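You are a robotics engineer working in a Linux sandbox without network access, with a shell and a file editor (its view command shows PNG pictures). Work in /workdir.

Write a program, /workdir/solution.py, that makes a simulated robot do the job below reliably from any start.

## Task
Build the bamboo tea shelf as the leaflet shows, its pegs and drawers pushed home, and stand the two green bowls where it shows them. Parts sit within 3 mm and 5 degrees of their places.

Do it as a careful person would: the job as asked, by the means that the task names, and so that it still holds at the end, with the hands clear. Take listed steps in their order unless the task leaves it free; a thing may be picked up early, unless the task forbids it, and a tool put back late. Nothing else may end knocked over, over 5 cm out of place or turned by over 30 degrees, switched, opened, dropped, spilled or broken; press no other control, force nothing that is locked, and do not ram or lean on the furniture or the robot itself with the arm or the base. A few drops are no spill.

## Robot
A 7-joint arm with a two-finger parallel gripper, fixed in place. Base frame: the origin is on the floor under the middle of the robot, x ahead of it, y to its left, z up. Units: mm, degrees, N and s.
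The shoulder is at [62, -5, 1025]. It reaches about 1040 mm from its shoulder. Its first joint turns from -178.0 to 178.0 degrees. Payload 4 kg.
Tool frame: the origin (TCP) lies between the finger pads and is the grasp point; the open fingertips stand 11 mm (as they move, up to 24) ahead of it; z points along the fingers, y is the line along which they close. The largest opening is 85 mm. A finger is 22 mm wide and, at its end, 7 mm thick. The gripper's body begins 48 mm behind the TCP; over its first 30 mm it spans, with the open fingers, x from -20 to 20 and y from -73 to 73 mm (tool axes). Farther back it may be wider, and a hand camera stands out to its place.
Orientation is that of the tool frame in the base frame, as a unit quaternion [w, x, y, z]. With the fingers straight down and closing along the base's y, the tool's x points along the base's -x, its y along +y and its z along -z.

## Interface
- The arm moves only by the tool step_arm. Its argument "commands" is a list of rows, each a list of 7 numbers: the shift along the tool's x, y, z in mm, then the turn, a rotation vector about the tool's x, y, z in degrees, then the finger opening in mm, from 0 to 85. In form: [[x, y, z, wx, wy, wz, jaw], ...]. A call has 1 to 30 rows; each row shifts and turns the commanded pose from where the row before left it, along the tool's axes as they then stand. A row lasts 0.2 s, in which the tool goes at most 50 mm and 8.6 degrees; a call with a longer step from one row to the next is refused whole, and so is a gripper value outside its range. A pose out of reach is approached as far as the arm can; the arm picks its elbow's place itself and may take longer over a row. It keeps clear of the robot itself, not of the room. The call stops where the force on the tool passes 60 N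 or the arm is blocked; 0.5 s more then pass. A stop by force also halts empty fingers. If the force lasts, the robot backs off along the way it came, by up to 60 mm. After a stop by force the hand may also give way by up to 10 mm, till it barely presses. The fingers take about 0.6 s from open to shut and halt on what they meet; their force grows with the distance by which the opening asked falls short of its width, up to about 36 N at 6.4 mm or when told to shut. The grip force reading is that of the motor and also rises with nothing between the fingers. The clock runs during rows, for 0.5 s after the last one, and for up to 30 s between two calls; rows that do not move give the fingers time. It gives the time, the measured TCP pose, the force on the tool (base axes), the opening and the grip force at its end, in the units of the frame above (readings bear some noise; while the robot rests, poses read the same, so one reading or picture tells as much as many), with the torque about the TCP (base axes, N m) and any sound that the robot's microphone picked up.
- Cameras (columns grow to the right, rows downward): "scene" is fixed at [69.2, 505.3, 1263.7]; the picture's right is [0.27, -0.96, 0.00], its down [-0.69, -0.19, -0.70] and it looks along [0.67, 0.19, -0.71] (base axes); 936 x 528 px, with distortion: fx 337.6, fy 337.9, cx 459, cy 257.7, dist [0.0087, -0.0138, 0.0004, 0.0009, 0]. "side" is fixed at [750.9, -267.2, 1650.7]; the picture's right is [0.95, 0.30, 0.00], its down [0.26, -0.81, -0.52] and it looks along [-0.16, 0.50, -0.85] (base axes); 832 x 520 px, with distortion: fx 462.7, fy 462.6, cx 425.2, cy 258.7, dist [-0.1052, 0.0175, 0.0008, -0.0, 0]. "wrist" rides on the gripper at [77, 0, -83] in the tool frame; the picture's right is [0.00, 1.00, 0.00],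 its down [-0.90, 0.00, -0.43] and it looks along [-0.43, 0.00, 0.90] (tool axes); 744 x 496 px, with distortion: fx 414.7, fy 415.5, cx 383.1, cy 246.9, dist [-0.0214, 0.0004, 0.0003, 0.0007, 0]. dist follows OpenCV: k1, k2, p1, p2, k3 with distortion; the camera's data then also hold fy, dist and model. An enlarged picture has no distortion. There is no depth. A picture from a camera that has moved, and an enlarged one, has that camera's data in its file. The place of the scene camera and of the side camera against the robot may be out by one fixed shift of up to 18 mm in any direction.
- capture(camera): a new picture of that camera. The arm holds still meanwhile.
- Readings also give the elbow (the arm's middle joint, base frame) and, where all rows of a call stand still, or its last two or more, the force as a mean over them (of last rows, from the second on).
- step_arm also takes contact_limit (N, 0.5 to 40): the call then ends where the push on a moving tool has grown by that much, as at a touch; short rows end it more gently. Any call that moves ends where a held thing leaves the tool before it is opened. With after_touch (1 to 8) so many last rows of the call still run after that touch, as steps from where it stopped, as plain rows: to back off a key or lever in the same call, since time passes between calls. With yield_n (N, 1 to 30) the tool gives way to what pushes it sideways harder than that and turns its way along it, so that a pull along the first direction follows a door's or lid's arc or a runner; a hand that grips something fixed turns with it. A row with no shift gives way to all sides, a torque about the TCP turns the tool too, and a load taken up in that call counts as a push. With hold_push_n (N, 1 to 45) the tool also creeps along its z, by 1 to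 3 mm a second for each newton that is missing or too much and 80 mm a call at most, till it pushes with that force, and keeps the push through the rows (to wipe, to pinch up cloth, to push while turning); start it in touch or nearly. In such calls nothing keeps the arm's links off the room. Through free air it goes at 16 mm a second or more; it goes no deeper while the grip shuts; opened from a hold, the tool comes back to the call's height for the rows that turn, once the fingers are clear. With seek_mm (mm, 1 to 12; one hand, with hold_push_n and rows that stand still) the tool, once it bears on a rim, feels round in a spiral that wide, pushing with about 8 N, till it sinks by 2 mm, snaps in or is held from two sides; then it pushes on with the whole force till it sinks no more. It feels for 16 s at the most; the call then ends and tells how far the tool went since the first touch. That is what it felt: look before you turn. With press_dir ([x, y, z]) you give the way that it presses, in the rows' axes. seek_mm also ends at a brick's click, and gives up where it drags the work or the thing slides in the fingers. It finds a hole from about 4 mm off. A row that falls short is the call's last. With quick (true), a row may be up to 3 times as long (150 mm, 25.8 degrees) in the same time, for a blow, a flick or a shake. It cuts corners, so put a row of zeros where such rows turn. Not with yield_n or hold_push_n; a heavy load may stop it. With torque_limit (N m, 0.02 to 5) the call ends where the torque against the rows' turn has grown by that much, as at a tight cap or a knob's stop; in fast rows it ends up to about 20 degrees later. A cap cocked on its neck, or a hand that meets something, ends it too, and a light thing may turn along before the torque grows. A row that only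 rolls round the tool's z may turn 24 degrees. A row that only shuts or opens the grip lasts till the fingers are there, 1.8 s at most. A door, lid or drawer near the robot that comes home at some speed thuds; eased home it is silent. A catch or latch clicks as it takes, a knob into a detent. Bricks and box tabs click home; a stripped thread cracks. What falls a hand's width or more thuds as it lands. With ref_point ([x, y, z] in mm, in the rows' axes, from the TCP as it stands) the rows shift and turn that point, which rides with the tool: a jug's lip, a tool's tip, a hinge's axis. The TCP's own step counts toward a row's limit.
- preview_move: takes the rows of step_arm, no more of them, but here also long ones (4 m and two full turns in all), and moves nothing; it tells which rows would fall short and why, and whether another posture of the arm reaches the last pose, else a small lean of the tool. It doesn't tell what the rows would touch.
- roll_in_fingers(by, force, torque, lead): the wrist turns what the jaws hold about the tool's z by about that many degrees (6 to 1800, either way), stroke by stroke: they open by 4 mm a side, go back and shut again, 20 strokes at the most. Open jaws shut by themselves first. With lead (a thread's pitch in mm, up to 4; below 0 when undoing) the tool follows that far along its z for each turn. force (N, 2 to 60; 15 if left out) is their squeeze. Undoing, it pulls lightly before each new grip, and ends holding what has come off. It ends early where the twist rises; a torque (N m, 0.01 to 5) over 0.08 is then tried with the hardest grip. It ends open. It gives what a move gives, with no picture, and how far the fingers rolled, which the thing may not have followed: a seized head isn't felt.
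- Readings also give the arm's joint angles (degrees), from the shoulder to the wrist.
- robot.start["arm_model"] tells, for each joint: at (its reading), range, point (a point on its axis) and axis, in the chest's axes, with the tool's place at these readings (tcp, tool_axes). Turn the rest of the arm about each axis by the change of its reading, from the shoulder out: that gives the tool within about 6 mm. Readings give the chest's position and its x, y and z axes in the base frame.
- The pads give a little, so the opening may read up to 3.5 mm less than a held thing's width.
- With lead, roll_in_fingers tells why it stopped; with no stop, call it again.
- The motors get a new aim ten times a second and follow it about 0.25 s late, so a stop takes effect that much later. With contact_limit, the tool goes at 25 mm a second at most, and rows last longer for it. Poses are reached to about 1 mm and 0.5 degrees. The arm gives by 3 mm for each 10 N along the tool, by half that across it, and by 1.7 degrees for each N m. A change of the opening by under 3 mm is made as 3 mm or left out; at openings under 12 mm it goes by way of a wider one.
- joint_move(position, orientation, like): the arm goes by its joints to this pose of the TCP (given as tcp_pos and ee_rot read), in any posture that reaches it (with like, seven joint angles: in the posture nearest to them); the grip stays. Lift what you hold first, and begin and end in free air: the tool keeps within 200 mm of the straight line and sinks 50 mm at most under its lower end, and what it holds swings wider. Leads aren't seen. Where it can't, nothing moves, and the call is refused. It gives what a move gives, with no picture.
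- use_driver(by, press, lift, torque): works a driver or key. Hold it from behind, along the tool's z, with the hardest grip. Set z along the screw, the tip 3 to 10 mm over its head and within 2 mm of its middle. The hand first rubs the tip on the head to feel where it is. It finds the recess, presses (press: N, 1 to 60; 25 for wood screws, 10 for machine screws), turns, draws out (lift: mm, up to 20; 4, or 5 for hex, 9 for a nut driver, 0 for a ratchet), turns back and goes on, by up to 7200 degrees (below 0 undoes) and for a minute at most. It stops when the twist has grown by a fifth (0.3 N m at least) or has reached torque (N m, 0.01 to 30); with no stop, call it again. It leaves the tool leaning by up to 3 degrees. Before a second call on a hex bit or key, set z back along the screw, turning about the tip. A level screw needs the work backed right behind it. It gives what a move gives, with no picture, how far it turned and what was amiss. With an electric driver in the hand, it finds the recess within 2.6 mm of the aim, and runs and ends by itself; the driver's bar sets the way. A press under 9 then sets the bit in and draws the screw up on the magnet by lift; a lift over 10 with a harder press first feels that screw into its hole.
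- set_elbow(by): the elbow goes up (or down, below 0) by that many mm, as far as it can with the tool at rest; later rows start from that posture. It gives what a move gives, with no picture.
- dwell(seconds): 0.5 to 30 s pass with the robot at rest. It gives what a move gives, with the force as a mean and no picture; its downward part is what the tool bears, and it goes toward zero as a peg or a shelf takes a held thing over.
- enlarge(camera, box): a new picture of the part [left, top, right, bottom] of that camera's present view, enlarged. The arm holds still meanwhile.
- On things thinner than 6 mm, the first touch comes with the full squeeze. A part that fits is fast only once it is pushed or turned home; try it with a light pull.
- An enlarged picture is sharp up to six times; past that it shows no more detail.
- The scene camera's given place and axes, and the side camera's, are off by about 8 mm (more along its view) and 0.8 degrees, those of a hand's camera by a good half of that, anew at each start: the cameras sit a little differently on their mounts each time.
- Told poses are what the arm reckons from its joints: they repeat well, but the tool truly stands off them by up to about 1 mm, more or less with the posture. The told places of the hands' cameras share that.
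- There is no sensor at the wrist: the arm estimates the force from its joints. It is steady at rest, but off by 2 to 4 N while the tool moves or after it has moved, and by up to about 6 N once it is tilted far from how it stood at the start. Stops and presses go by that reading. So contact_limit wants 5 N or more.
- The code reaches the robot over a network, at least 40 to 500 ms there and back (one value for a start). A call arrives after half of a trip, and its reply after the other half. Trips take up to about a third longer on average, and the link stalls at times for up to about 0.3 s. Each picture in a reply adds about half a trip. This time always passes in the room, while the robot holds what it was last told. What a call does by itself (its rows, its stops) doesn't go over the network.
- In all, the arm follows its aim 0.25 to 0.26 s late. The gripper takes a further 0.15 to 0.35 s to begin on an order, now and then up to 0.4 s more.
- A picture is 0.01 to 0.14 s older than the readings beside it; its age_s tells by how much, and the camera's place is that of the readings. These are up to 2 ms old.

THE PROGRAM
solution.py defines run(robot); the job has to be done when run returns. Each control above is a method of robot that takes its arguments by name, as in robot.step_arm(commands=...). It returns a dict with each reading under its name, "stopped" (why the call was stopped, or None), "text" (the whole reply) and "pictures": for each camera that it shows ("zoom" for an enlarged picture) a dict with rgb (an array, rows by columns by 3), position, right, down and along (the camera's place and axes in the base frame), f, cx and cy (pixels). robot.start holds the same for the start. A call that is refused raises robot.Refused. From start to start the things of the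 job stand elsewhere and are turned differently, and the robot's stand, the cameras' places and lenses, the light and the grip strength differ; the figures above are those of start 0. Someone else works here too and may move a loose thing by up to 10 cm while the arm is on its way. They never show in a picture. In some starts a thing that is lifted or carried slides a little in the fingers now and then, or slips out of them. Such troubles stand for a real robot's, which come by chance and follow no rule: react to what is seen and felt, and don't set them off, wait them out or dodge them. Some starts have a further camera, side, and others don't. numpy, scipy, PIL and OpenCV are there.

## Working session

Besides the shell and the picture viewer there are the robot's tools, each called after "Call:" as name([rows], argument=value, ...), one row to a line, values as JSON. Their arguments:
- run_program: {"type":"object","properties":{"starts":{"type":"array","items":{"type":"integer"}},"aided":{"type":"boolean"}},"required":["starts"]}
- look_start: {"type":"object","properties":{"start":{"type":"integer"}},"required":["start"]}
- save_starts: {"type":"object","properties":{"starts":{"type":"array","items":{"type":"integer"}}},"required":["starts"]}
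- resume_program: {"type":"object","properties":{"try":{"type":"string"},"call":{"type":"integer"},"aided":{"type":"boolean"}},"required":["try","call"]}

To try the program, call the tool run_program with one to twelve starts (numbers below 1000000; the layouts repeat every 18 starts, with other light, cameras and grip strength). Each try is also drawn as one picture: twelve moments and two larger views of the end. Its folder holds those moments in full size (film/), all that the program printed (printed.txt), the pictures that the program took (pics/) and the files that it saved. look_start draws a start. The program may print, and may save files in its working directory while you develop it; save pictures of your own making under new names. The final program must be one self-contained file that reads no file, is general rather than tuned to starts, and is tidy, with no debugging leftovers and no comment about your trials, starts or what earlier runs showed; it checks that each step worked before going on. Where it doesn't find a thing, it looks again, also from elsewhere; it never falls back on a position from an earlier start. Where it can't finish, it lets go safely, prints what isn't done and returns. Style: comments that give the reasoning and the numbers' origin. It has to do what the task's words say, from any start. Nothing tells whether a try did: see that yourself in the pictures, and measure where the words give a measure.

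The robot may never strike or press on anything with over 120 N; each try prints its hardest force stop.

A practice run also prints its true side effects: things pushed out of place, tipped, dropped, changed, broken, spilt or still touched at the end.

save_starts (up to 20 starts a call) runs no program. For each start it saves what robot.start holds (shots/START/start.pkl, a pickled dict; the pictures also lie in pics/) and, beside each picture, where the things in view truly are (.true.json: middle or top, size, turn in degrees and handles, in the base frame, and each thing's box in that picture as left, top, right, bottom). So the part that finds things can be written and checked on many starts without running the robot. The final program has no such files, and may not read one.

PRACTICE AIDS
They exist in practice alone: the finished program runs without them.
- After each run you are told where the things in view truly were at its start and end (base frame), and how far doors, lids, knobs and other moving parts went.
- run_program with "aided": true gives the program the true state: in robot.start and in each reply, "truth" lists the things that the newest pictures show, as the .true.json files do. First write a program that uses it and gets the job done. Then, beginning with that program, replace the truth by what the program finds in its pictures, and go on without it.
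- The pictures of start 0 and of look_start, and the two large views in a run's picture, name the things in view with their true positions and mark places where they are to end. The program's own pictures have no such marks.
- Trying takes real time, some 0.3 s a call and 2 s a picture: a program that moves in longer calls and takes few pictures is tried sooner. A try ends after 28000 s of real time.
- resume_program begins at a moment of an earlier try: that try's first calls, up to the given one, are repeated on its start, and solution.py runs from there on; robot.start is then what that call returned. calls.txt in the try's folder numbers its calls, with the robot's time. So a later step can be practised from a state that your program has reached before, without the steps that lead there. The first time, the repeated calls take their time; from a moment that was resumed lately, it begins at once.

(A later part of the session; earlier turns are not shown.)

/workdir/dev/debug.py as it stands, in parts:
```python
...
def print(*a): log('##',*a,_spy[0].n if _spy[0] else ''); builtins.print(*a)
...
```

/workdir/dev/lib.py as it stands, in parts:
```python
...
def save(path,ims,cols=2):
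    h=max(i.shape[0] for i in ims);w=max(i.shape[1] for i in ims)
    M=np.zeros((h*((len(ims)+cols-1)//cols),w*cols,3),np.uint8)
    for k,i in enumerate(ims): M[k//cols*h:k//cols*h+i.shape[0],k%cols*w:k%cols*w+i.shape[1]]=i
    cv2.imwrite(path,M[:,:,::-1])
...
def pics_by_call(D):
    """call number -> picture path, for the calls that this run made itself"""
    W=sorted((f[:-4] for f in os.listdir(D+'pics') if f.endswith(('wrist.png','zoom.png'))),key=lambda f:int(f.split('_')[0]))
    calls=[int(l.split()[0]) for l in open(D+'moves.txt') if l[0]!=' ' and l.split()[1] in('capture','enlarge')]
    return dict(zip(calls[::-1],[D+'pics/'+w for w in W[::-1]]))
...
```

```bash
cd /workdir && cat src/30_vision.py
```

```text
# ------------------------------------------------------------------ pictures

class Lens:
    """What a camera's pictures share: the correction of its told place and axes, and its colour cast."""

    def __init__(self):
        self.fix, self.cast = np.eye(4), np.zeros(2)

    def balance(self, views):
        """The brighter half of a picture from high up is mostly the grey table."""
        self.cast = np.median([np.median(v.hue[v.brightness > np.median(v.brightness)], 0) for v in views], 0)


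class View:
    """One picture with its camera. A hand camera's view also knows the tool's pose and the fingers."""

    def __init__(self, picture, lens, tool=None, gap=None):
        self.rgb = np.ascontiguousarray(picture["rgb"][:, :, :3])
        self.height, self.width = self.rgb.shape[:2]
        self.f = np.array([picture["f"], picture.get("fy", picture["f"])], float)
        self.centre = np.array([picture["cx"], picture["cy"]], float)
        self.dist = np.array(picture.get("dist", np.zeros(5)), float)
        axes = np.array([picture["right"], picture["down"], picture["along"]], float).T
        self.told = pose(Rotation.from_matrix(axes).as_matrix(), picture["position"])
        self.lens, self.tool = lens, tool
        self.fingers = None if gap is None else finger_shape(gap)
        self.smooth = cv2.GaussianBlur(self.rgb.astype(np.float32), (0, 0), 0.7)
        self.brightness = self.smooth.mean(2)

    def hue(self):
        """Red against blue, and green against both, as log ratios, which shade hardly changes."""
        return np.log(self.smooth + 6) @ np.float32([[1, -0.5], [0, 1], [-1, -0.5]])

    def showing(self, colours):
        """The pixels of any of these colours. Grey lies within 0.12 and 0.03 of the cast; the limits are
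        midway between it and the parts' hues, and gloss inside a part counts as the part."""
        warm, green = np.moveaxis(self.hue - self.lens.cast, 2, 0)
        wood = (warm > 0.25) | ((warm > 0.03) & (green < -0.022) & (warm - 3 * green > 0.15))
        kinds = {BAMBOO: (warm > 0.22) & (green > -0.01), WALNUT: wood & (green < 0), BRASS: wood,
                 GREEN: (green - 0.3 * warm > 0.065) & (warm < 0.2) & (self.brightness > 18)}
        mask = np.any([kinds[c] for c in set(colours)], 0).astype(np.uint8)
        mask = cv2.morphologyEx(mask, cv2.MORPH_OPEN, np.ones((3, 3)))
        return ndimage.binary_fill_holes(cv2.morphologyEx(mask, cv2.MORPH_CLOSE, np.ones((3, 3))))

    def covered(self, things, colours=None):
        """The pixels on the fingers and on the given shapes at their poses, or on their pieces of some colours."""
        mask = np.zeros((self.height, self.width), np.uint8)
        for shape, T in things + ([(self.fingers, self.tool)] if self.fingers else []):
            for colour, piece in zip(shape.colours, shape.pieces):
                local = apply(inv(self.pose) @ T, piece)
                if local[:, 2].max() > 10 and (colours is None or colour in colours):
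                    cv2.fillConvexPoly(mask, cv2.convexHull(np.int32(np.round(self.pixels(local)))), 1)
        return mask

    def edge_distances(self):
        """For each of eight directions, how far each pixel is from an edge that runs about that way."""
        image = np.uint8(60 * np.log(self.smooth / 8 + 1))
        edge = cv2.Canny(image, 14, 30, L2gradient=True) > 0
        dx, dy = (cv2.Sobel(image, cv2.CV_32F, *order) for order in ((1, 0), (0, 1)))
        across = np.arctan2(2 * np.sum(dx * dy, 2), np.sum(dx * dx - dy * dy, 2)) * 4 / np.pi
        return np.array([cv2.distanceTransform(np.uint8(~(edge & (np.abs((across - k) % 8 - 4) < 0.9))), cv2.DIST_L2, 3)
                         for k in range(8)]).astype(np.float16)

    @property
    def pose(self):
        return self.told @ self.lens.fix

    def pixels(self, local):
        """Pixels of points given in the camera's axes."""
        x, y = (local[..., :2] / np.maximum(local[..., 2:], 1.0)).clip(-2, 2).T
        k1, k2, p1, p2, k3 = self.dist
        r2 = x * x + y * y
        k = 1 + r2 * (k1 + r2 * (k2 + r2 * k3))
        bent = np.array([x * k + 2 * p1 * x * y + p2 * (r2 + 2 * x * x), y * k + p1 * (r2 + 2 * y * y) + 2 * p2 * x * y])
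        return bent.T * self.f + self.centre

    def project(self, points):
        return self.pixels(apply(inv(self.pose), points))

    def inside(self, pixels, margin=0):
        return ((pixels >= margin) & (pixels <= np.array([self.width, self.height]) - 1 - margin)).all(-1)

    def rays(self, pixels):
        K = np.array([[self.f[0], 0, self.centre[0]], [0, self.f[1], self.centre[1]], [0, 0, 1]])
        flat = cv2.undistortPoints(np.asarray(pixels, float).reshape(-1, 1, 2), K, self.dist).reshape(-1, 2)
        return np.c_[flat, np.ones(len(flat))] @ self.pose[:3, :3].T

    def on_level(self, pixels, z):
        rays, eye = self.rays(pixels), self.pose[:3, 3]
        return eye + rays * ((z - eye[2]) / np.minimum(rays[:, 2], -1e-3))[:, None]

    def sample(self, image, pixels):
        shape = pixels.shape[:-1]
        grid = pixels.reshape(shape[0], -1, 2).astype(np.float32)
        out = cv2.remap(image, grid, None, cv2.INTER_LINEAR, borderMode=cv2.BORDER_REPLICATE)
        return out.reshape(shape + image.shape[2:])


class Edges:
    """The edge points of a shape that one view should show, and the picture's edges near them."""

    def __init__(self, view, shape, T, others, reach):
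        self.view, self.shape = view, shape
        eye_world = view.pose[:3, 3]
        eye = apply(inv(T), eye_world)
        sight = eye - shape.points
        outline = np.sum(sight * shape.normal_a, 1) * np.sum(sight * shape.normal_b, 1) < 0
        local = apply(inv(view.pose) @ T, shape.points)
        keep = (outline | ~shape.facet) & (local[:, 2] > 20) & view.inside(view.pixels(local), 3)
        index = np.flatnonzero(keep)
        index = index[~shape.blocks(shape.points[index], eye)]
        for other, place, grow in others + ([(view.fingers, view.tool, 1.5)] if view.fingers else []):
            back = inv(place)
            index = index[~other.blocks(apply(back @ T, shape.points[index]), apply(back, eye_world), grow)]
        self.points, self.count = shape.points[index], len(index)
        if not self.count:
            return
        self.outline, self.hollow = outline[index], shape.hollow[index]
        self.at = view.project(apply(T, self.points))
        step = view.project(apply(T, self.points + 0.5 * shape.along[index])) - self.at
        self.scale = view.f[0] / local[index, 2]
        self.tangent = unit(step)
        self.normal = self.tangent[:, ::-1] * (1, -1)
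        # An edge seen end on has no direction, and two that nearly coincide blur into one.
        self.weight = np.where(self.hollow, 0.3, 1.0) * (np.linalg.norm(step, axis=1) > 0.1 * self.scale)
        i, j = cKDTree(self.at).query_pairs(3 + 1.5 * self.scale.mean(), output_type="ndarray").T
        apart = np.abs(np.sum((self.at[i] - self.at[j]) * self.normal[i], 1))
        twin = (apart < 3) & (np.abs(np.sum(self.normal[i] * self.normal[j], 1)) > 0.95) & (
            np.linalg.norm(np.cross(self.points[i] - self.points[j], shape.along[index[i]]), axis=1) > 1.0)
        crowded = np.zeros(self.count, bool)
        crowded[i[twin]] = crowded[j[twin]] = True
        self.weight *= np.where(crowded, np.where(self.outline, 0.4, 0.1), 1.0)
        self._search(reach)

    def _search(self, reach):
        """Find the colour steps across each edge point: offsets (px) and strengths (0 to 1)."""
        offsets = np.arange(-reach - 1.5, reach + 1.51, 0.5)
        beside = np.array([-1.5, 0, 1.5])
        grid = (self.at[:, None, None] + offsets[None, :, None, None] * self.normal[:, None, None]
                + beside[None, None, :, None] * self.tangent[:, None, None])
        profile = self.view.sample(self.view.smooth, grid).mean(2)
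        change = profile[:, 2:] - profile[:, :-2]
        # Shadows and gloss change the brightness alone, so a change of hue counts for more.
        grey = change.mean(2, keepdims=True)
        slope = np.sqrt(grey[..., 0] ** 2 + 4 * np.mean((change - grey) ** 2, 2))
        left, mid, right = slope[:, :-2], slope[:, 1:-1], slope[:, 2:]
        peak = (mid > left) & (mid >= right)
        place = offsets[2:-2] + 0.25 * (left - right) / np.minimum(left - 2 * mid + right, -1e-6)
        level = mid / (0.03 * profile.mean(2)[:, 2:-2] + 1.5)
        strength = np.where(peak, level ** 2 / (1 + level ** 2), 0)
        strength *= np.sqrt(mid / np.maximum(mid.max(1, keepdims=True), 1e-6))
        best = np.argsort(-strength, 1)[:, :5]
        self.found = np.take_along_axis(place, best, 1)
        self.strength = np.take_along_axis(strength, best, 1)

    def slopes(self, T, lens):
        """How fast each point moves across its edge as the shape at T, and the lens if given, shift and turn."""
        local, steps = inv(self.view.pose) @ T, [small_pose(0.01 * e) for e in np.eye(6)]
        moved = [local @ step for step in steps] + [inv(step) @ local for step in steps if lens]
        return np.array([np.sum((self.view.pixels(apply(M, self.points)) - self.at) * self.normal, 1) for M in moved]).T / 0.01

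    def pull(self, offset, sigma):
        """Each point's way to the picture's edges within about sigma, and its trust in that."""
        miss = self.found - offset[:, None]
        like = self.strength * np.exp(-0.5 * (miss / sigma) ** 2)
        total = like.sum(1)
        return (like * miss).sum(1) / np.maximum(total, 1e-9), self.weight * total / (total + 0.15)


def fit(shape, start, views, spread, others=(), reach=6.0, lens=None):
    """Move a shape till its edges lie on the pictures' edges.

    spread: how far it may be from `start` (three shifts, three turns; its own axes).
    reach: how far (mm) the edges are looked for at first.
    lens: if given, that camera's mounting is fitted too.
    Returns the pose, the share of its edges that was found, and their number.
    """
    T, others, size = start.copy(), list(others), 12 if lens else 6
    # In each posture the arm stands off its told pose in its own way, by up to 1 mm. So the last picture
    # counts as right, and each of the others may slip a little against it.
    slips = np.zeros((len(views), 3))
    prior = 1 / np.r_[spread, ([6] * 3 + [1] * 3) if lens else [], [0.4] * (slips.size - 3), [0.01] * 3] ** 2
    while True:
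        sets = []
        for i, view in enumerate(views):
            scale = view.f[0] / max(60, np.linalg.norm(apply(T, shape.middle) - view.pose[:3, 3]))
            pixels, here = max(2.5, reach * scale), T @ shift(*slips[i])
            edges = Edges(view, shape, here, others, pixels)
            if edges.count >= 8:
                J = np.zeros((edges.count, len(prior)))
                J[:, :size] = edges.slopes(here, lens)
                J[:, size + 3 * i:size + 3 * i + 3] = J[:, :3]
                sets.append((edges, pixels, J))
        if not sets:
            return T, 0.0, 0
        sofar = np.r_[difference(start, T), difference(SAME, lens.fix) if lens else [], slips.ravel()]
        d = np.zeros(len(prior))
        for narrow in (0.6, 0.6, 0.45, 0.45, 0.3, 0.3):
            A, b = np.diag(prior), -prior * (sofar + d)
            for edges, pixels, J in sets:
                sigma = max(0.8, narrow * pixels)
                way, trust = edges.pull(J @ d, sigma)
                # Points along one edge share their errors: about eight count as one.
                w = trust / (8 * (0.5 * sigma) ** 2)
                A, b = A + J.T @ (J * w[:, None]), b + J.T @ (w * way)
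            d += np.linalg.solve(A, b)
        T, slips = T @ small_pose(d[:6]), slips + d[size:].reshape(-1, 3)
        if lens:
            lens.fix = lens.fix @ small_pose(d[6:12])
        if reach < 0.7:
            break
        reach *= 0.55
    found = total = 0.0
    for edges, pixels, J in sets:
        close = np.abs(edges.found - (J @ d)[:, None]) < np.maximum(1.0, 0.5 * edges.scale)[:, None]
        found += np.sum(edges.weight * (close * edges.strength > 0.3).any(1))
        total += edges.weight.sum()
    return T, found / max(total, 1e-6), int(total)


# ------------------------------------------------------------------ finding things

def spaced(points, count):
    """The indices of some of the points, spread as widely as they can be."""
    chosen, apart = [], np.linalg.norm(points - points.mean(0), axis=1)
    for _ in range(min(count, len(points))):
        chosen.append(int(apart.argmax()))
        way = np.linalg.norm(points - points[chosen[-1]], axis=1)
        apart = np.minimum(apart, way) if len(chosen) > 1 else way
    return chosen


def carve(views, colours, known, lo, hi, step):
    """A grid over a box of space: how many views see these colours at each cell; -1 if any sees another.

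    A thing that is known already may hide a cell, and its own colours say nothing.
    """
    def distances(mask):
        return cv2.distanceTransform(np.uint8(~mask), cv2.DIST_L2, 3)

    maps = []
    for view in views:
        covered, alike = (distances(view.covered(known, some) > 0) < 4 for some in (None, colours + [PRINT]))
        maps.append((view, distances(view.showing(colours) & ~alike), distances(covered)))

    def vote(cells, size):
        votes, alive = np.zeros(len(cells), np.int8), np.arange(len(cells))
        for view, to_colour, to_covered in maps:
            local = apply(inv(view.pose), cells[alive])
            pixels = view.pixels(local)
            seen = (local[:, 2] > 30) & view.inside(pixels)
            x, y = np.int32(np.round(pixels[seen])).T
            slack = 0.8 * size * view.f[0] / local[seen, 2]
            near, mute = to_colour[y, x] < slack, to_covered[y, x] < slack
            votes[alive[seen][near]] += 1
            votes[alive[seen][~near & ~mute]] = -1
            alive = alive[votes[alive] >= 0]
        return votes

    # Blocks of 3 x 3 x 3 cells are tried first; only those that show the colours are looked into.
    size = np.int32(np.ceil((hi - lo) / (3 * step)))
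    blocks = vote(lo + step * (3 * np.indices(size).reshape(3, -1).T + 1), 3 * step).reshape(size)
    votes = blocks.repeat(3, 0).repeat(3, 1).repeat(3, 2)
    cells = np.argwhere(votes > 0)
    for first in range(0, len(cells), 200000):
        some = cells[first:first + 200000]
        votes[tuple(some.T)] = vote(lo + step * some, step)
    return votes


def edge_scores(shape, turns, which, places, views, blur):
    """How well the edges of a shape, turned by turns[which] about its middle at `places`, lie on the pictures'."""
    plain = np.flatnonzero(~shape.hollow & ~shape.facet)
    pick = plain[spaced(shape.points[plain], 70)]
    points, along, a, b = (np.einsum("tij,nj->tni", turns, v[pick]) for v in (
        shape.points - shape.middle, shape.along, shape.normal_a, shape.normal_b))
    good, total = np.zeros(len(places)), np.zeros(len(places))
    for view in views:
        R, eye = view.pose[:3, :3], view.pose[:3, 3]
        rows = np.flatnonzero(view.inside(view.project(places)) & ((places - eye) @ R[:, 2] > 50))
        if not len(rows):
            continue
        t = which[rows]
        sight = points[t] + (places[rows] - eye)[:, None]
        facing = (np.sum(sight * a[t], 2) < 0) | (np.sum(sight * b[t], 2) < 0)
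        local, way = (sight @ R).reshape(-1, 3), (along[t] @ R).reshape(-1, 3)
        pixels = view.pixels(local)
        x, y = np.int32(np.round(pixels)).clip(0, (view.width - 1, view.height - 1)).T
        run = way[:, :2] - local[:, :2] * (way[:, 2] / local[:, 2])[:, None]
        direction = np.int32(np.round(np.arctan2(run[:, 1], run[:, 0]) * 8 / np.pi)) % 8
        miss = np.float32(view.edge_distances[direction, y, x]) * local[:, 2] / view.f[0]
        counts = facing & (view.inside(pixels) & (view.covered([])[y, x] == 0)).reshape(facing.shape)
        good[rows] += np.sum(counts * np.exp(-0.5 * (miss / blur) ** 2).reshape(facing.shape), 1)
        total[rows] += counts.sum(1)
    return good / (total + 20)


def guesses(kind, rests, views, known, lo, hi, step=4.0):
    """Likely poses, the best first, for a part whose lowest point lies in the box from lo to hi."""
    shape = SHAPES[kind]
    rim = shape.radius + 2 * step
    origin = np.array(lo) - (rim, rim, 2 * step)
    votes = carve(views, shape.colours, known, origin, np.array(hi) + (rim, rim, 2 * rim), step)
    cells = np.argwhere(votes >= min(2, len(views)))
    core = np.vstack([v - np.clip(0.4 * (v - v.mean(0)), -4, 4) for v in shape.pieces]) - shape.middle
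    core = core[spaced(core, 20)]
    count = int(2 * np.pi * shape.radius / step)
    turns, which, places = [], [], []
    for rest in rests:
        foot = origin + step * cells + (0, 0, apply(rest, shape.corners - shape.middle)[:, 2].min())
        fitting = cells[((foot > np.array(lo) - step / 2) & (foot < np.array(hi) + step / 2)).all(1)]
        for yaw in np.arange(count) * 360 / count:
            R = (turn(EZ, yaw) @ rest)[:3, :3]
            # Two of the twenty points may miss, as at a slot or in a glare; half must be seen.
            left, wrong, right = fitting, np.zeros(len(fitting)), np.zeros(len(fitting))
            for offset in np.int32(np.round(core @ R.T / step)):
                vote = votes[tuple((left + offset).T)]
                wrong, right = wrong + (vote < 0), right + (vote > 0)
                left, wrong, right = left[wrong <= 2], wrong[wrong <= 2], right[wrong <= 2]
            left = left[right > len(core) / 2]
            which += [len(turns)] * len(left)
            places.append(origin + step * left)
            turns.append(R)
    if not which:
        return []
    some = np.random.default_rng(0).permutation(len(which))[:12000]
    turns, which, places = np.array(turns), np.array(which)[some], np.vstack(places)[some]
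    scores = edge_scores(shape, turns, which, places, views, 0.6 * step)
    found = []
    while len(found) < 16 and scores.max() > 0.15:
        best = scores.argmax()
        found.append(pose(turns[which[best]], places[best]) @ shift(*-shape.middle))
        # Poses that differ by little, or only by a twin turn, would end in the same fit.
        alike = np.max([np.einsum("tij,ij->t", turns, (found[-1] @ twin)[:3, :3]) for twin in TWINS.get(kind, [SAME])], 0) > 2.8
        scores[alike[which] & (np.linalg.norm(places - places[best], axis=1) < 0.3 * shape.radius + 2 * step)] = 0
    return found


def best_views(views, point, count):
    """The views that have a point nearest and most nearly in their middle."""
    local = np.array([apply(inv(v.pose), point) for v in views])
    cost = np.linalg.norm(local, axis=1) ** 3 / np.maximum(local[:, 2], 1) ** 2
    return [views[i] for i in np.argsort(cost)[:count] if views[i].inside(views[i].project(point), -60)]


def find(kind, rests, views, known, lo, hi, step=4.0):
    """The best fit of a part in a box of space: its pose and the share of its edges that was seen."""
    shape = SHAPES[kind]

    def fitted(T):
        near = best_views(views, apply(T, shape.middle), 4)
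        T, share, count = fit(shape, T, near, [2 * step] * 3 + [400 / shape.radius] * 3, known, 1.5 * step)
        if kind in LOOSE and apply(T, shape.corners)[:, 2].min() < lo[2] - 5:
            share = 0.0
        return T, share * count / (count + 10), (share - 0.5) * count

    # The flat grey boards hide nothing.
    starts = guesses(kind, rests, views, [(s, at) for s, at, _ in known if GREY not in s.colours], lo, hi, step)[:5]
    best = max(map(fitted, starts), key=lambda f: f[1], default=(None, 0.0))
    if best[1] > 0.4 and kind in LOOSE:
        # Turned over or end for end, a part has much the same outline; the right way explains more edges.
        flips = [best[0] @ shift(*shape.middle) @ turn(axis, 180) @ shift(*-shape.middle) for axis in (EX, EY, EZ)]
        flips = [T for T in flips if max((T[2, :3] @ rest[2, :3] for rest in rests)) > 0.7]
        best = max([best] + [fitted(T) for T in flips], key=lambda f: f[2] * (1.03 if f is best else 1))
    return best[:2]
```

```bash
cd /workdir && cat dev/build.sh dev/debug.py dev/exp5.py dev/log.sh dev/lib.py dev/t_plan2.py; ls; ls tries 2>/dev/null | tail -20
```

```text
#!/bin/bash
cd /workdir; cat src/*.py "$@" > solution.py; python3 -m py_compile solution.py && echo built; date

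import pickle, os, time as _time, builtins
_log=open('log.txt','w')
def log(*a): builtins.print(*a,file=_log,flush=True)
_spy=[None]
def print(*a): log('##',*a,_spy[0].n if _spy[0] else ''); builtins.print(*a)
BUDGET=1300; _fit=fit; _count=[0]; _quiet=[False]
def _overlay(view,shape,T,others):
    im=view.rgb.copy(); e=Edges(view,shape,T,list(others),3)
    if e.count:
        for a,w in zip(e.at,e.weight): cv2.circle(im,(int(a[0]*16),int(a[1]*16)),10,(255,0,0) if w>0.5 else (0,120,255),-1,cv2.LINE_AA,4)
    return im
def fit(shape,start,views,spread,others=(),reach=6.0,lens=None,**kw):
    import sys
    T,s,n=_fit(shape,start,views,spread,others,reach,lens,**kw)
    f=sys._getframe(1); who=f.f_code.co_name
    if who=='fit_built': who=f.f_back.f_code.co_name
    if who=='fitted' and f.f_code.co_name=='fit_built':
        if f.f_locals['sway']!=f.f_locals['self'].sway: return T,s,n
        who='frame'
    if who=='<listcomp>': who=f.f_back.f_code.co_name
    if views and who not in ('find',) and f.f_back.f_code.co_name not in ('find','<listcomp>'):
        name=next((k for k,v in SHAPES.items() if v is shape),'').replace(' ','_')
        _count[0]+=1
        log(f'   fit{_count[0]:03d} {who} {name} at {np.round(T[:3,3],1)} moved {np.round(difference(start,T),1)} share {s:.2f} n {n} pic {getattr(views[-1],"call",0)}')
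        if not _quiet[0]:
            os.makedirs('fits',exist_ok=True)
            cv2.imwrite(f'fits/{_count[0]:03d}.jpg',_overlay(views[-1],shape,T,others)[:,:,::-1],[1,85])
    return T,s,n
class Spy:
    def __init__(s,r): _spy[0]=s; s._r=r; s.start=r.start; s.Refused=r.Refused; s.n=0; s.log=open('moves.txt','w'); s.truths=open('truths.pkl','wb')
    def __getattr__(s,k):
        f=getattr(s._r,k)
        def g(**kw):
            s.n+=1
            if s.n>BUDGET or _time.time()-_t0>2400: raise SystemError('budget')
            try: r=f(**kw)
            except s.Refused as e:
                log(f'   [{s.n}] REFUSED',k,e); raise
            extra=[l for l in r['text'].split('\n') if not l.startswith(('time_s','tcp_pos','ee_rot','contact_force','wrist_torque','finger_gap','gripper_force','joint angles','elbow','chest','joints allow','taken','every row','stopped in row','mean force')) and 'times; it has' not in l]
            if extra: log(f'   [{s.n}] {k}:',extra)
            if r.get('stopped'): log(f'   [{s.n}] STOP',r['stopped'] if 'as much as was asked' not in r['stopped'] else 'touch')
            s.log.write(f"{s.n} {k} rows={len(kw.get('commands',[]))} { {a:b for a,b in kw.items() if a in ('contact_limit','hold_push_n','seek_mm')} } t={r.get('time_s')} p={r.get('tcp_pos')} q={r.get('ee_rot')} F={r.get('contact_force')} M={r.get('wrist_torque')} gap={r.get('finger_gap')} gf={r.get('gripper_force')} j={r.get('joint angles')} {'STOP' if r.get('stopped') else ''}\n"); s.log.flush()
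            if 'truth' in r and k=='capture': s.truth=r['truth']; pickle.dump((s.n,r['truth']),s.truths); s.truths.flush()
            return r
        return g
_move=Arm.move
def _move2(self,*a,**k):
    r=_move(self,*a,**k); self.robot.log.write(f"   off {np.round(self.tool[:3,3]-self.aim[:3,3],1)} {np.round(rotvec(self.tool@inv(self.aim)),1)} {r}\n"); return r
Arm.move=_move2
_look=Arm.look
def _look2(self,box=None):
    v=_look(self,box); v.call=self.robot.n; return v
Arm.look=_look2
_wl=Builder.against_home
def _wl2(self,step):
    r=_wl(self,step); log('   way_left',np.round(difference(SAME,r),1),'F',self.arm.force); return r
Builder.against_home=_wl2
np.set_printoptions(precision=2,suppress=True,linewidth=200)
_mv=Scout.move_shelf
def _mv2(self,T,sway):
    if sway!=self.sway: log('   SWAY',sway,self.arm.robot.n)
    _mv(self,T,sway)
Scout.move_shelf=_mv2
_lp=Builder.lay_peg
def _lp2(self,step):
    _lp(self,step); log('   LYING',None if self.lying is None else np.round(self.lying,2))
Builder.lay_peg=_lp2
_ms=Builder.way_left
def _ms2(self,thing,step,views):
    r=_ms(self,thing,step,views); log('   MEASURE',thing.kind,None if r is None else np.round(difference(self.plinth.pose@step.place,thing.pose),1)); return r
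Builder.way_left=_ms2


def save_state(B,k):
    pickle.dump(dict(kin={k:v for k,v in B.arm.kinematics.__dict__.items()},sway=B.sway,fix=B.arm.lens.fix,cast=B.arm.lens.cast,table=B.table,aim=B.arm.aim,jaw=B.arm.jaw,things=[(t.kind,t.pose,t.place,t.lost) for t in B.things]),open(f'state{k}.pkl','wb'))
def load_state(robot,path):
    d=pickle.load(open(path,'rb'))
    if not isinstance(d,dict):
        st=pickle.load(open('/workdir/shots/0/start.pkl','rb'))
        d=dict(kin=Kinematics(st).__dict__,fix=d[0],cast=d[1],table=d[2],aim=d[3],jaw=d[4],things=[t+(False,) for t in d[5]])
    init=Kinematics.__init__; Kinematics.__init__=lambda s,_: s.__dict__.update(d['kin'])
    B=Builder(robot); Kinematics.__init__=init
    B.arm.lens.fix,B.arm.lens.cast,B.table,B.arm.aim,B.arm.jaw=d['fix'],d['cast'],d['table'],d['aim'],d['jaw']
    for kind,T,place,lost in d['things']:
        t=Thing(kind,T); t.lost=lost
        if place is not None: t.place=SAME if kind=='plinth' else next(s.place for s in STEPS if s.kind==kind and np.allclose(s.place,place))
        B.things.append(t)
    B.plinth=B.things[0]
    return B

def _mem():
    import resource; return resource.getrusage(resource.RUSAGE_SELF).ru_maxrss//1024

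_run=run; _Job=Job; _t0=_time.time()
def load_job(robot,path):
    global Builder
    keep=Builder; Builder=_Job
    B=load_state(robot,path); Builder=keep
    B.done=[s for s in STEPS if B.part_at(s)]
    return B
class Job(_Job):
    def __new__(cls,robot): return object.__new__(cls)
    def __init__(self,robot):
        if RESUME: self.__dict__.update(load_job(robot,f'/workdir/runs/{RESUME[0]}/state{RESUME[1]}.pkl').__dict__); robot.n=RESUME[2]
        else: super().__init__(robot)
    def survey(self):
        if RESUME: return
        _quiet[0]=True; super().survey(); _quiet[0]=False
        log('survey',self.arm.robot.n,'MB',_mem(),round(_time.time()-_t0),difference(SAME,self.arm.lens.fix),[t.kind for t in self.things if t.lost or t.kind in FIXTURES])
    def do(self,step):
        k=STEPS.index(step); log('STEP',k,step.kind,self.arm.robot.n,'t',round(_time.time()-_t0))
        if not self.held and not os.path.exists(f'state{k}.pkl'): save_state(self,k)
        super().do(step)
    def pick(self,thing,plan):
        g=plan.grip; log('  PICK',thing.kind,np.round(thing.middle),'cost',round(plan.cost,1),'grip',np.round(g.tool[:3,3]),g.width,np.round(g.tool[:3,0],1),'lean',round(180-lean(plan.start@g.tool)),round(180-lean(plan.goal@g.tool)),self.arm.robot.n)
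        return super().pick(thing,plan)
    def inspect(self):
        log('INSPECT',self.arm.robot.n); save_state(self,f'_i{self.arm.robot.n}'); super().inspect(); log('  after inspect: done',[STEPS.index(s) for s in self.done],'lost',[t.kind for t in self.things if t.lost])
    def put_away(self):
        log('PUT AWAY',self.arm.robot.n); super().put_away()
    def search_round(self,point):
        l=[t for t in self.things if t.lost]; super().search_round(point)
        log('  SEARCH',self.arm.robot.n,[(t.kind,None if t.lost else (np.round(t.middle),round(lean(t.pose)))) for t in l])
def run(robot):
    try: _run(Spy(robot))
    except Exception:
        import traceback; log(traceback.format_exc()); raise
#!/bin/bash
# compact view of a log: dev/log.sh run [from-regex] [lines]
awk "/${2:-STEP}/,0" /workdir/runs/$1/log.txt | grep -vE "${4:-refit|measure |home  at}" | sed -E 's/ at \[[^]]*\]//; s/ +/ /g; s/\[ /[/g; s/moved //; s/share //; s/-0\. /0 /g; s/-0\.\]/0]/g' | cut -c1-120 | head -${3:-80}
import glob,pickle,sys
for f in sorted(glob.glob('/workdir/src/*.py')): exec(compile(open(f).read(),f,'exec'),globals())
def q2T(q,p): return pose(Rotation.from_quat([q[1],q[2],q[3],q[0]]).as_matrix(),p)
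def loadv(path,lens,gap=85):
    pic,tr,p,q=pickle.load(open(path+'.pkl','rb'))
    return View(pic,lens,q2T(q,p),gap)
def overlay(view,items,scale=1,others=(),res=False):
    im=cv2.resize(view.rgb,None,fx=scale,fy=scale,interpolation=cv2.INTER_CUBIC)
    for k,(sh,T) in enumerate(items):
        e=Edges(view,sh,T,list(others)+[(s,t,0.0) for j,(s,t) in enumerate(items) if j!=k],4)
        if not e.count: continue
        for a,w in zip(e.at,e.weight):
            c=((a+0.5)*scale-0.5)*16
            cv2.circle(im,(int(c[0]),int(c[1])),14,(255,0,0) if w>0.5 else (0,120,255),-1,cv2.LINE_AA,4)
    return im
def save(path,ims,cols=2):
    h=max(i.shape[0] for i in ims);w=max(i.shape[1] for i in ims)
    M=np.zeros((h*((len(ims)+cols-1)//cols),w*cols,3),np.uint8)
    for k,i in enumerate(ims): M[k//cols*h:k//cols*h+i.shape[0],k%cols*w:k%cols*w+i.shape[1]]=i
    cv2.imwrite(path,M[:,:,::-1])
np.set_printoptions(precision=2,suppress=True,linewidth=160)
import json
def loadp(path,lens,gap=None):
    d=json.load(open(path+'.json')); d['rgb']=cv2.imread(path+'.png')[:,:,::-1]
    v=View(d,lens,gap=gap)
    if 'wrist' in path or 'zoom' in path: v.tool=v.told@inv(CAMERA_IN_TOOL)
    return v
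def rectify(v,T,u0,u1,w0,w1,s=8,grid=5):
    """plane z=0 of T, x right, y up"""
    U,W=np.meshgrid(np.arange(u0,u1,1/s),np.arange(w1,w0,-1/s))
    P=apply(T,np.c_[U.ravel(),W.ravel(),np.zeros(U.size)])
    im=v.sample(v.rgb,v.project(P).reshape(U.shape+(2,))).copy()
    for u in range(int(np.ceil(u0/grid))*grid,int(u1),grid):
        for w in range(int(np.ceil(w0/grid))*grid,int(w1),grid):
            c=(int((u-u0)*s),int((w1-w)*s)); cv2.circle(im,c,1,(255,0,0) if (u%10==0 and w%10==0) else (0,0,255),-1)
    for w in range(int(np.ceil(w0/10))*10,int(w1),10): cv2.putText(im,str(w),(0,int((w1-w)*s)+4),0,0.45,(255,255,255))
    return im
import os
KIND={'shelf plinth':'plinth','short upright':'short upright','tall upright':'tall upright','long shelf board':'long board','short shelf board':'short board','locking peg':'peg','small tea drawer':'drawer','celadon tea bowl':'bowl'}
def survey(s,run='012',fixed=True):
    D=f'/workdir/runs/{run}_start{s}/'
    fix,P,truth=pickle.load(open(D+'state.pkl','rb')); L=Lens()
    if fixed: L.fix=fix
    W=sorted(f[:-4] for f in os.listdir(D+'pics') if f.endswith('wrist.png'))
    return [loadp(D+'pics/'+w,L,85) for w in W],P,truth
def true_things(truth):
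    return [(KIND[t['name']],shift(*t['centre'])@turn(EZ,t['yaw'])@shift(*-SHAPES[KIND[t['name']]].middle),t['tilt']) for t in truth if t['name'] in KIND]
STARTS=[0,2,4,6,7,8,13,16,17]
def pics_by_call(D):
    """call number -> picture path, for the calls that this run made itself"""
    W=sorted((f[:-4] for f in os.listdir(D+'pics') if f.endswith(('wrist.png','zoom.png'))),key=lambda f:int(f.split('_')[0]))
    calls=[int(l.split()[0]) for l in open(D+'moves.txt') if l[0]!=' ' and l.split()[1] in('capture','enlarge')]
    return dict(zip(calls[::-1],[D+'pics/'+w for w in W[::-1]]))
class Dummy: pass
def bench_from(path,cls=None):
    d=pickle.load(open(path,'rb')); B=object.__new__(cls or Job); B.arm=Dummy(); B.arm.lens=Lens(); B.arm.kinematics=object.__new__(Kinematics); B.arm.kinematics.__dict__.update(d['kin'])
    B.arm.lens.fix,B.arm.lens.cast,B.table,B.arm.aim,B.arm.jaw,B.arm.gap=d['fix'],d['cast'],d['table'],d['aim'],d['jaw'],85
    B.things=[];B.sway=d.get('sway',0);B.lying=None;B.held=None;B.failed=[];B.done=[]
    for kind,T,place,lost in d['things']:
        t=Thing(kind,pose(Rotation.from_matrix(T[:3,:3]).as_matrix(),T[:3,3])); t.lost=lost
        if place is not None: t.place=SAME if kind=='plinth' else next(s.place for s in STEPS if s.kind==kind and np.allclose(s.place,place))
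        B.things.append(t)
    B.plinth=B.things[0]; return B
exec(open('/workdir/dev/lib.py').read())
import time
def chain(B,t,step,n=5):
    out=[]
    for _ in range(n):
        t0=time.time(); p,last=Planner(B,t).plan(B.plinth.pose@step.place,step.approach)
        if not p: out.append(f'NONE {time.time()-t0:.0f}s'); return out,False
        out.append(f'c{p.cost:.1f} w{p.grip.width} {np.round(p.grip.tool[:3,3])} lean {180-lean(p.start@p.grip.tool):.0f}/{180-lean(p.goal@p.grip.tool):.0f} {time.time()-t0:.0f}s')
        if last: return out,True
        t.pose=p.goal
    return out,False
if __name__=='__main__':
  for r,st in (('021_start7','state_i452'),('021_start8','state_i397')):
    B=bench_from(f'/workdir/runs/{r}/{st}.pkl'); t=[t for t in B.things if t.kind=='peg' and t.place is None][0]
    print(r,*chain(B,t,STEPS[8])[0],sep='\n  ')
__pycache__
dev
pics
runs
shots
solution.py
src
start0
```

```bash
cd /workdir && ls runs | tail -12; dev/log.sh 021_start7 'STEP 7' 90 'STOP touch|fit[0-9]+ '; echo ------; dev/log.sh 021_start1 'STEP 7' 60 'STOP touch|fit[0-9]+ '
```

```text
018_start0
019_start13
019_start2
019_start8
020_start16
020_start4
020_start7
020_start8
021_start1
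021_start3
021_start7
021_start8
STEP 7 peg 275 t 270
 PICK peg [345. 121. 748.] cost 0.3 grip [-12. 0. 26.] 16 [1. 0 0.] lean 0 0 275
 PICK peg [368. -106. 740.] cost 0.5 grip [-12. 0. 26.] 16 [1. 0 0.] lean 2 0 283
 LYING [-0.87 -0.92]
 SWAY 8 320
 way_left [-25.2 0.1 -0.6 0 -1.5 -0.2] F [1.7 -0.3 2. ]
 SWAY 0 323
 way_left [-2.2 0.2 2. 0.1 -0.6 0.1] F [-0.2 3.3 2.8]
 MEASURE peg [-28.2 0.4 -0.7 0.9 -4.9 0. ]
 MEASURE peg None
## Trouble: the peg is not at its place. 357
INSPECT 358
 MEASURE short board [0. 0.2 -0.1 0.5 -0.1 -0.1]
 MEASURE peg None
 SEARCH 380 [('peg', (array([508., -66., 739.]), 178))]
 after inspect: done [0, 1, 2, 3, 4, 5, 6] lost []
STEP 7 peg 380 t 356
 PICK peg [345. 121. 746.] cost 0.5 grip [-12. 0. 29.] 16 [1. 0 0.] lean 1 0 380
 LYING [0.44 0.21]
 SWAY 6 417
 way_left [-23.7 0.4 -1. 0.1 -0.9 0.3] F [-0.8 0.9 -0.2]
 SWAY -10 420
 way_left [11.2 0.5 -0.8 0.2 -1.3 0.3] F [-0.5 3.1 1.1]
 SWAY 0 430
 MEASURE peg [-16.2 0.8 -0.1 0.5 -0.4 -1.1]
 MEASURE peg [0.5 0.5 -0.2 0.1 0. 0. ]
STEP 8 peg 451 t 505
## Trouble: no peg can be taken. 451
INSPECT 452
 MEASURE peg [0.3 0.7 -0.2 0.8 -0.6 -0.3]
 after inspect: done [0, 1, 2, 3, 4, 5, 6, 7] lost []
STEP 8 peg 462 t 574
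## Trouble: no peg can be taken. 462
INSPECT 463
 MEASURE peg [0.4 0.6 -0.1 0.6 -0.7 -0.3]
 after inspect: done [0, 1, 2, 3, 4, 5, 6, 7] lost []
STEP 8 peg 473 t 638
## Trouble: no peg can be taken. 473
INSPECT 474
 MEASURE peg [0.3 0.6 -0.1 0.3 -0.5 -0.4]
 after inspect: done [0, 1, 2, 3, 4, 5, 6, 7] lost []
STEP 8 peg 484 t 693
## Trouble: no peg can be taken. 484
INSPECT 485
 MEASURE peg [0.4 0.7 0 0.9 -0.5 -0.3]
 after inspect: done [0, 1, 2, 3, 4, 5, 6, 7] lost []
STEP 8 peg 495 t 749
## Trouble: no peg can be taken. 495
INSPECT 496
 MEASURE peg [0.3 0.5 -0.1 0.1 -0.6 -0.4]
 after inspect: done [0, 1, 2, 3, 4, 5, 6, 7] lost []
STEP 8 peg 506 t 804
## Trouble: no peg can be taken. 506
INSPECT 507
 MEASURE peg [0.2 0.4 -0.3 -0.4 -0.6 -0.2]
 after inspect: done [0, 1, 2, 3, 4, 5, 6, 7] lost []
STEP 8 peg 517 t 863
## Trouble: no peg can be taken. 517
INSPECT 518
 MEASURE peg [0.2 0.6 -0.1 0. -0.4 -0.4]
 after inspect: done [0, 1, 2, 3, 4, 5, 6, 7] lost []
STEP 8 peg 528 t 923
## Trouble: no peg can be taken. 528
INSPECT 529
 MEASURE peg [0.3 0.5 -0.2 -0.1 -0.4 -0.2]
 after inspect: done [0, 1, 2, 3, 4, 5, 6, 7] lost []
STEP 8 peg 539 t 980
## Trouble: no peg can be taken. 539
INSPECT 540
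 MEASURE peg [0.3 0.7 -0.2 0.8 -0.7 -0.5]
 after inspect: done [0, 1, 2, 3, 4, 5, 6, 7] lost []
STEP 8 peg 550 t 1033
## Trouble: no peg can be taken. 550
## Not done: peg, drawer, drawer, bowl, bowl. 552
------
STEP 7 peg 264 t 255
 PICK peg [349. 289. 745.] cost 0.4 grip [-12. 0. 29.] 16 [1. 0 0.] lean 1 0 264
 LYING [0.26 0.25]
 SWAY 4 303
 way_left [-21.4 -0.2 -0.4 0. 0.1 0.1] F [0.2 0.2 0.4]
 SWAY -10 306
 way_left [13.6 -0.3 2.1 0.1 -6.4 0.4] F [0.3 4.2 2. ]
 SWAY 0 316
 MEASURE peg [-20.9 0.2 0.2 0.2 -1.4 -0.6]
 MEASURE peg [0.2 0.5 -0.1 -0.2 0.3 0. ]
STEP 8 peg 338 t 323
 PICK peg [352. 124. 741.] cost 1.0 grip [-8. 0. 29.] 16 [1. 0. -0.2] lean 2 10 338
 LYING [-0.6 -0.33]
 way_left [-15.8 -0.4 0.9 -0.1 0.1 0 ] F [0.4 -2.5 0.5]
 way_left [-0.9 0. 1.3 -0.1 -0.5 -0.2] F [0.1 -1.7 0.4]
 MEASURE peg [-0.4 0.3 -0.3 0.1 0.4 0.1]
 MEASURE peg [0.2 0.5 0 0.2 0.6 0 ]
STEP 9 drawer 407 t 377
 PICK drawer [389. -482. 759.] cost 6.2 grip [0. -42. 38.] 14 [0. -1. 0.] lean 1 0 407
 way_left [-0.6 -48.8 1.3 2.3 -0.7 -0.5] F [0. -1. -0.4]
 way_left [-0.8 -40.2 1. 0.4 0.1 -0.5] F [-0.5 0.1 0.7]
 MEASURE drawer [-0.8 -39.7 -2.3 -0.2 0.1 0.5]
 MEASURE drawer [-0.9 1.2 2. 1.7 0. 0.1]
STEP 10 drawer 458 t 481
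 PICK drawer [595. -456. 757.] cost 0.4 grip [50. -9. 48.] 3.5 [0. 1. 0] lean 1 0 458
 way_left [-0.6 -50.3 0.3 0.6 -0.4 0.3] F [0.3 -1. -1. ]
 way_left [-1.1 -42. 0.7 0.8 0.2 -0.2] F [-0.3 -0.5 -0.7]
 MEASURE drawer [0.7 -39.4 -0.1 0.4 -1.2 -1.5]
 MEASURE drawer [-0.4 -1.1 0.7 -1.3 1. 0.4]
STEP 11 bowl 508 t 530
 PICK bowl [683. 142. 744.] cost -0.3 grip [0 0. 39.] 49.5 [-1. 0. 0] lean 2 0 508
 way_left [-0.4 -0.4 1.3 0.1 0 -0.9] F [0.2 -0.5 -0.1]
 MEASURE bowl [-1.3 -1.2 0.2 0.1 0.1 -0.2]
STEP 12 bowl 549 t 563
 PICK bowl [639. 298. 751.] cost -0.0 grip [3. 0. 38.] 49.5 [-0.9 0. 0.3] lean 2 20 549
 way_left [-0.7 -1.1 0.9 -0.2 0.5 0.1] F [0.5 -1.5 0.5]
 MEASURE bowl [-0.5 -0.2 0.5 0.4 0.2 0.1]
INSPECT 590
 MEASURE peg [-0.2 0.3 -0.4 0.2 -1. -0.4]
 MEASURE peg [0.3 -0.5 -0.2 -0.7 0.4 0. ]
 MEASURE drawer [-0.2 0.3 0.2 -1. -0.5 -0.2]
 MEASURE drawer [-0.4 -0.6 -0.2 -1.4 0.7 -0.3]
 MEASURE bowl [-1. -0.9 0.3 0.6 -0.5 0. ]
 MEASURE bowl [-0.5 -0.1 0.7 0.9 0.5 -0.4]
 after inspect: done [0, 1, 2, 3, 4, 5, 6, 7, 8, 9, 10, 11, 12] lost []
## The tea shelf is built and the bowls stand on it. 601
```

```bash
cd /workdir && dev/log.sh 021_start3 'STEP 0' 140 'STOP touch|fit[0-9]+ |way_left|MEASURE'; cat runs/021_start3/printed.txt; tail -3 runs/021_start1/moves.txt | cut -c1-200; ls runs/021_start1
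```

```text
STEP 0 short upright 52 t 78
 PICK short upright [327. 504. 771.] cost -0.3 grip [0 0. 39.] 56 [-1. 0. 0] lean 1 0 52
STEP 1 short upright 83 t 101
 PICK short upright [295. 535. 770.] cost -0.3 grip [0 0. 39.] 56 [-1. 0. 0] lean 0 0 83
STEP 2 short upright 115 t 125
 PICK short upright [361. 471. 771.] cost -0.3 grip [0 0. 39.] 56 [-1. 0. 0] lean 4 0 115
STEP 3 long board 147 t 150
 PICK long board [658. 159. 752.] cost 0.2 grip [0. 0. -10.] 56 [1. 0. 0.] lean 0 0 147
STEP 4 tall upright 177 t 177
 PICK tall upright [263. 570. 794.] cost -0.3 grip [0 0. 65.] 56 [-1. 0. 0] lean 0 0 177
STEP 5 tall upright 208 t 200
 PICK tall upright [230. 600. 794.] cost -0.3 grip [0 0. 65.] 56 [-1. 0. 0] lean 0 0 208
STEP 6 short board 238 t 222
 PICK short board [688. 65. 752.] cost -0.3 grip [0. 0. -6.] 56 [1. 0. 0.] lean 0 0 238
STEP 7 peg 268 t 248
 PICK peg [208. 454. 747.] cost 0.4 grip [-12. 0. 26.] 16 [1. 0 0.] lean 2 0 268
 PICK peg [207. 455. 746.] cost 0.4 grip [-12. 0. 29.] 16 [1. 0 0.] lean 1 0 276
## Trouble: the fingers did not close on the peg. 288
INSPECT 290
 after inspect: done [0, 1, 2, 3, 4, 5, 6] lost []
STEP 7 peg 299 t 268
 PICK peg [207. 455. 746.] cost 1.4 grip [-20. 0. 31.] 16 [0.9 0 0.3] lean 21 20 299
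## Trouble: the peg, or something next to it, is not where it was. 306
INSPECT 307
 SEARCH 328 [('peg', (array([155., 511., 747.]), 3))]
 after inspect: done [0, 1, 2, 3, 4, 5, 6] lost []
STEP 7 peg 328 t 289
 PICK peg [155. 511. 747.] cost 0.5 grip [-12. 0. 29.] 16 [1. 0 0.] lean 3 0 328
 LYING [-0.84 -1.01]
 SWAY -10 368
 SWAY 0 378
STEP 8 peg 400 t 346
 PICK peg [289. 360. 747.] cost 1.5 grip [-12. 0. 26.] 16 [1. 0 0.] lean 1 0 400
 LYING None
 SWAY -2 436
 SWAY 0 447
STEP 9 drawer 465 t 411
 PICK drawer [729. -95. 759.] cost 2.8 grip [-28. -26. 48.] 5 [-1. 0. 0] lean 1 0 465
 PICK drawer [720. -16. 759.] cost 1.9 grip [0. -51. 38.] 14 [0 0.9 0.5] lean 30 30 486
STEP 10 drawer 535 t 518
 PICK drawer [846. 204. 754.] cost 4.1 grip [50. 1. 50.] 3.5 [0. 0.9 -0.5] lean 18 30 535
 [549] preview_move: ['would fall short: row 24 (row 24: joint 6 at its end (1 is at the shoulder); short by 27.0 mm and
 [551] REFUSED joint_move it found no way there; nothing moved
## Trouble: the arm found no way: it found no way there; nothing moved. 551
PUT AWAY 553
INSPECT 560
 after inspect: done [0, 1, 2, 3, 4, 5, 6, 7, 8, 9] lost []
STEP 10 drawer 569 t 548
 PICK drawer [848. 206. 759.] cost 4.3 grip [50. 1. 50.] 3.5 [0. -0.9 0.5] lean 19 30 569
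## Trouble: the drawer, or something next to it, is not where it was. 575
INSPECT 576
 SEARCH 597 [('drawer', (array([858., 217., 750.]), 1))]
 after inspect: done [0, 1, 2, 3, 4, 5, 6, 7, 8, 9] lost []
STEP 10 drawer 597 t 570
 PICK drawer [858. 217. 750.] cost 3.1 grip [50. -2. 52.] 3.5 [0. -0.9 0.3] lean 21 20 597
 PICK drawer [183. 517. 757.] cost 0.4 grip [50. -9. 48.] 3.5 [0. 1. 0] lean 3 0 617
STEP 11 bowl 667 t 634
 PICK bowl [438. 508. 755.] cost -0.3 grip [0 0. 39.] 49.5 [-1. 0. 0] lean 2 0 667
STEP 12 bowl 709 t 665
 PICK bowl [457. 717. 747.] cost 1.1 grip [-4. 0. 38.] 49.5 [0.9 0 0.5] lean 31 30 709
INSPECT 750
 after inspect: done [0, 1, 2, 3, 4, 5, 6, 7, 8, 9, 10, 11, 12] lost []
## The tea shelf is built and the bowls stand on it. 761
Trouble: the fingers did not close on the peg.
Trouble: the peg, or something next to it, is not where it was.
Trouble: the arm found no way: it found no way there; nothing moved.
Trouble: the drawer, or something next to it, is not where it was.
The tea shelf is built and the bowls stand on it.
600 capture rows=0 {} t=None p=None q=None F=None M=None gap=None gf=None j=None 
601 step_arm rows=3 {} t=1033.5 p=[469.3, -46.2, 1093.9] q=[0.001, 0.714, 0.7, -0.001] F=[0.6, -1.2, -1.3] M=[0.16, 0.16, -0.1] gap=85.2 gf=0.0 j=[-5.1, 13.5, 2.0, 82.0, -0.3, 84.4, 95.8] 
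   off [0.1 0.4 0.7] [-0.2 -0.   0.2] True
calls.txt
film
film.png
fits
log.txt
moves.txt
pics
printed.txt
solution.py
state0.pkl
state1.pkl
state10.pkl
state11.pkl
state12.pkl
state2.pkl
state3.pkl
state4.pkl
state5.pkl
state6.pkl
state7.pkl
state8.pkl
state9.pkl
state_i590.pkl
truths.pkl
```

```bash
cd /workdir && cat > /tmp/v1.py <<'E'
exec(open('/workdir/dev/lib.py').read())
ims=[]
for r,calls in (('021_start1',None),('021_start7',None)):
    D=f'/workdir/runs/{r}/'; P=pics_by_call(D)
    L=[l for l in open(D+'log.txt')]
    i0=[i for i,l in enumerate(L) if l.startswith('STEP 7')][0]; 
    for i,l in enumerate(L[i0:]):
        if l.startswith('STEP 9') : break
        if 'way_left [' in l:
            c=int(L[i0+i-1].split()[-1]); print(r,c,l.strip()[:70])
            ims.append(cv2.imread(P[c]+'.png')[:,:,::-1][100:460,140:620].copy()); cv2.putText(ims[-1],f'{r} {c}',(5,20),0,0.6,(255,255,0))
save('/tmp/m.png',ims,3)
E
python3 /tmp/v1.py
```

```text
021_start1 302 way_left [-21.4  -0.2  -0.4   0.    0.1   0.1] F [0.2 0.2 0.4]
021_start1 305 way_left [13.6 -0.3  2.1  0.1 -6.4  0.4] F [0.3 4.2 2. ]
021_start1 374 way_left [-15.8  -0.4   0.9  -0.1   0.1  -0. ] F [ 0.4 -2.5  0.5]
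021_start1 377 way_left [-0.9  0.   1.3 -0.1 -0.5 -0.2] F [ 0.1 -1.7  0.4]
021_start7 319 way_left [-25.2   0.1  -0.6  -0.   -1.5  -0.2] F [ 1.7 -0.3  2. ]
021_start7 322 way_left [-2.2  0.2  2.   0.1 -0.6  0.1] F [-0.2  3.3  2.8]
021_start7 416 way_left [-23.7   0.4  -1.    0.1  -0.9   0.3] F [-0.8  0.9 -0.2]
021_start7 419 way_left [11.2  0.5 -0.8  0.2 -1.3  0.3] F [-0.5  3.1  1.1]
```

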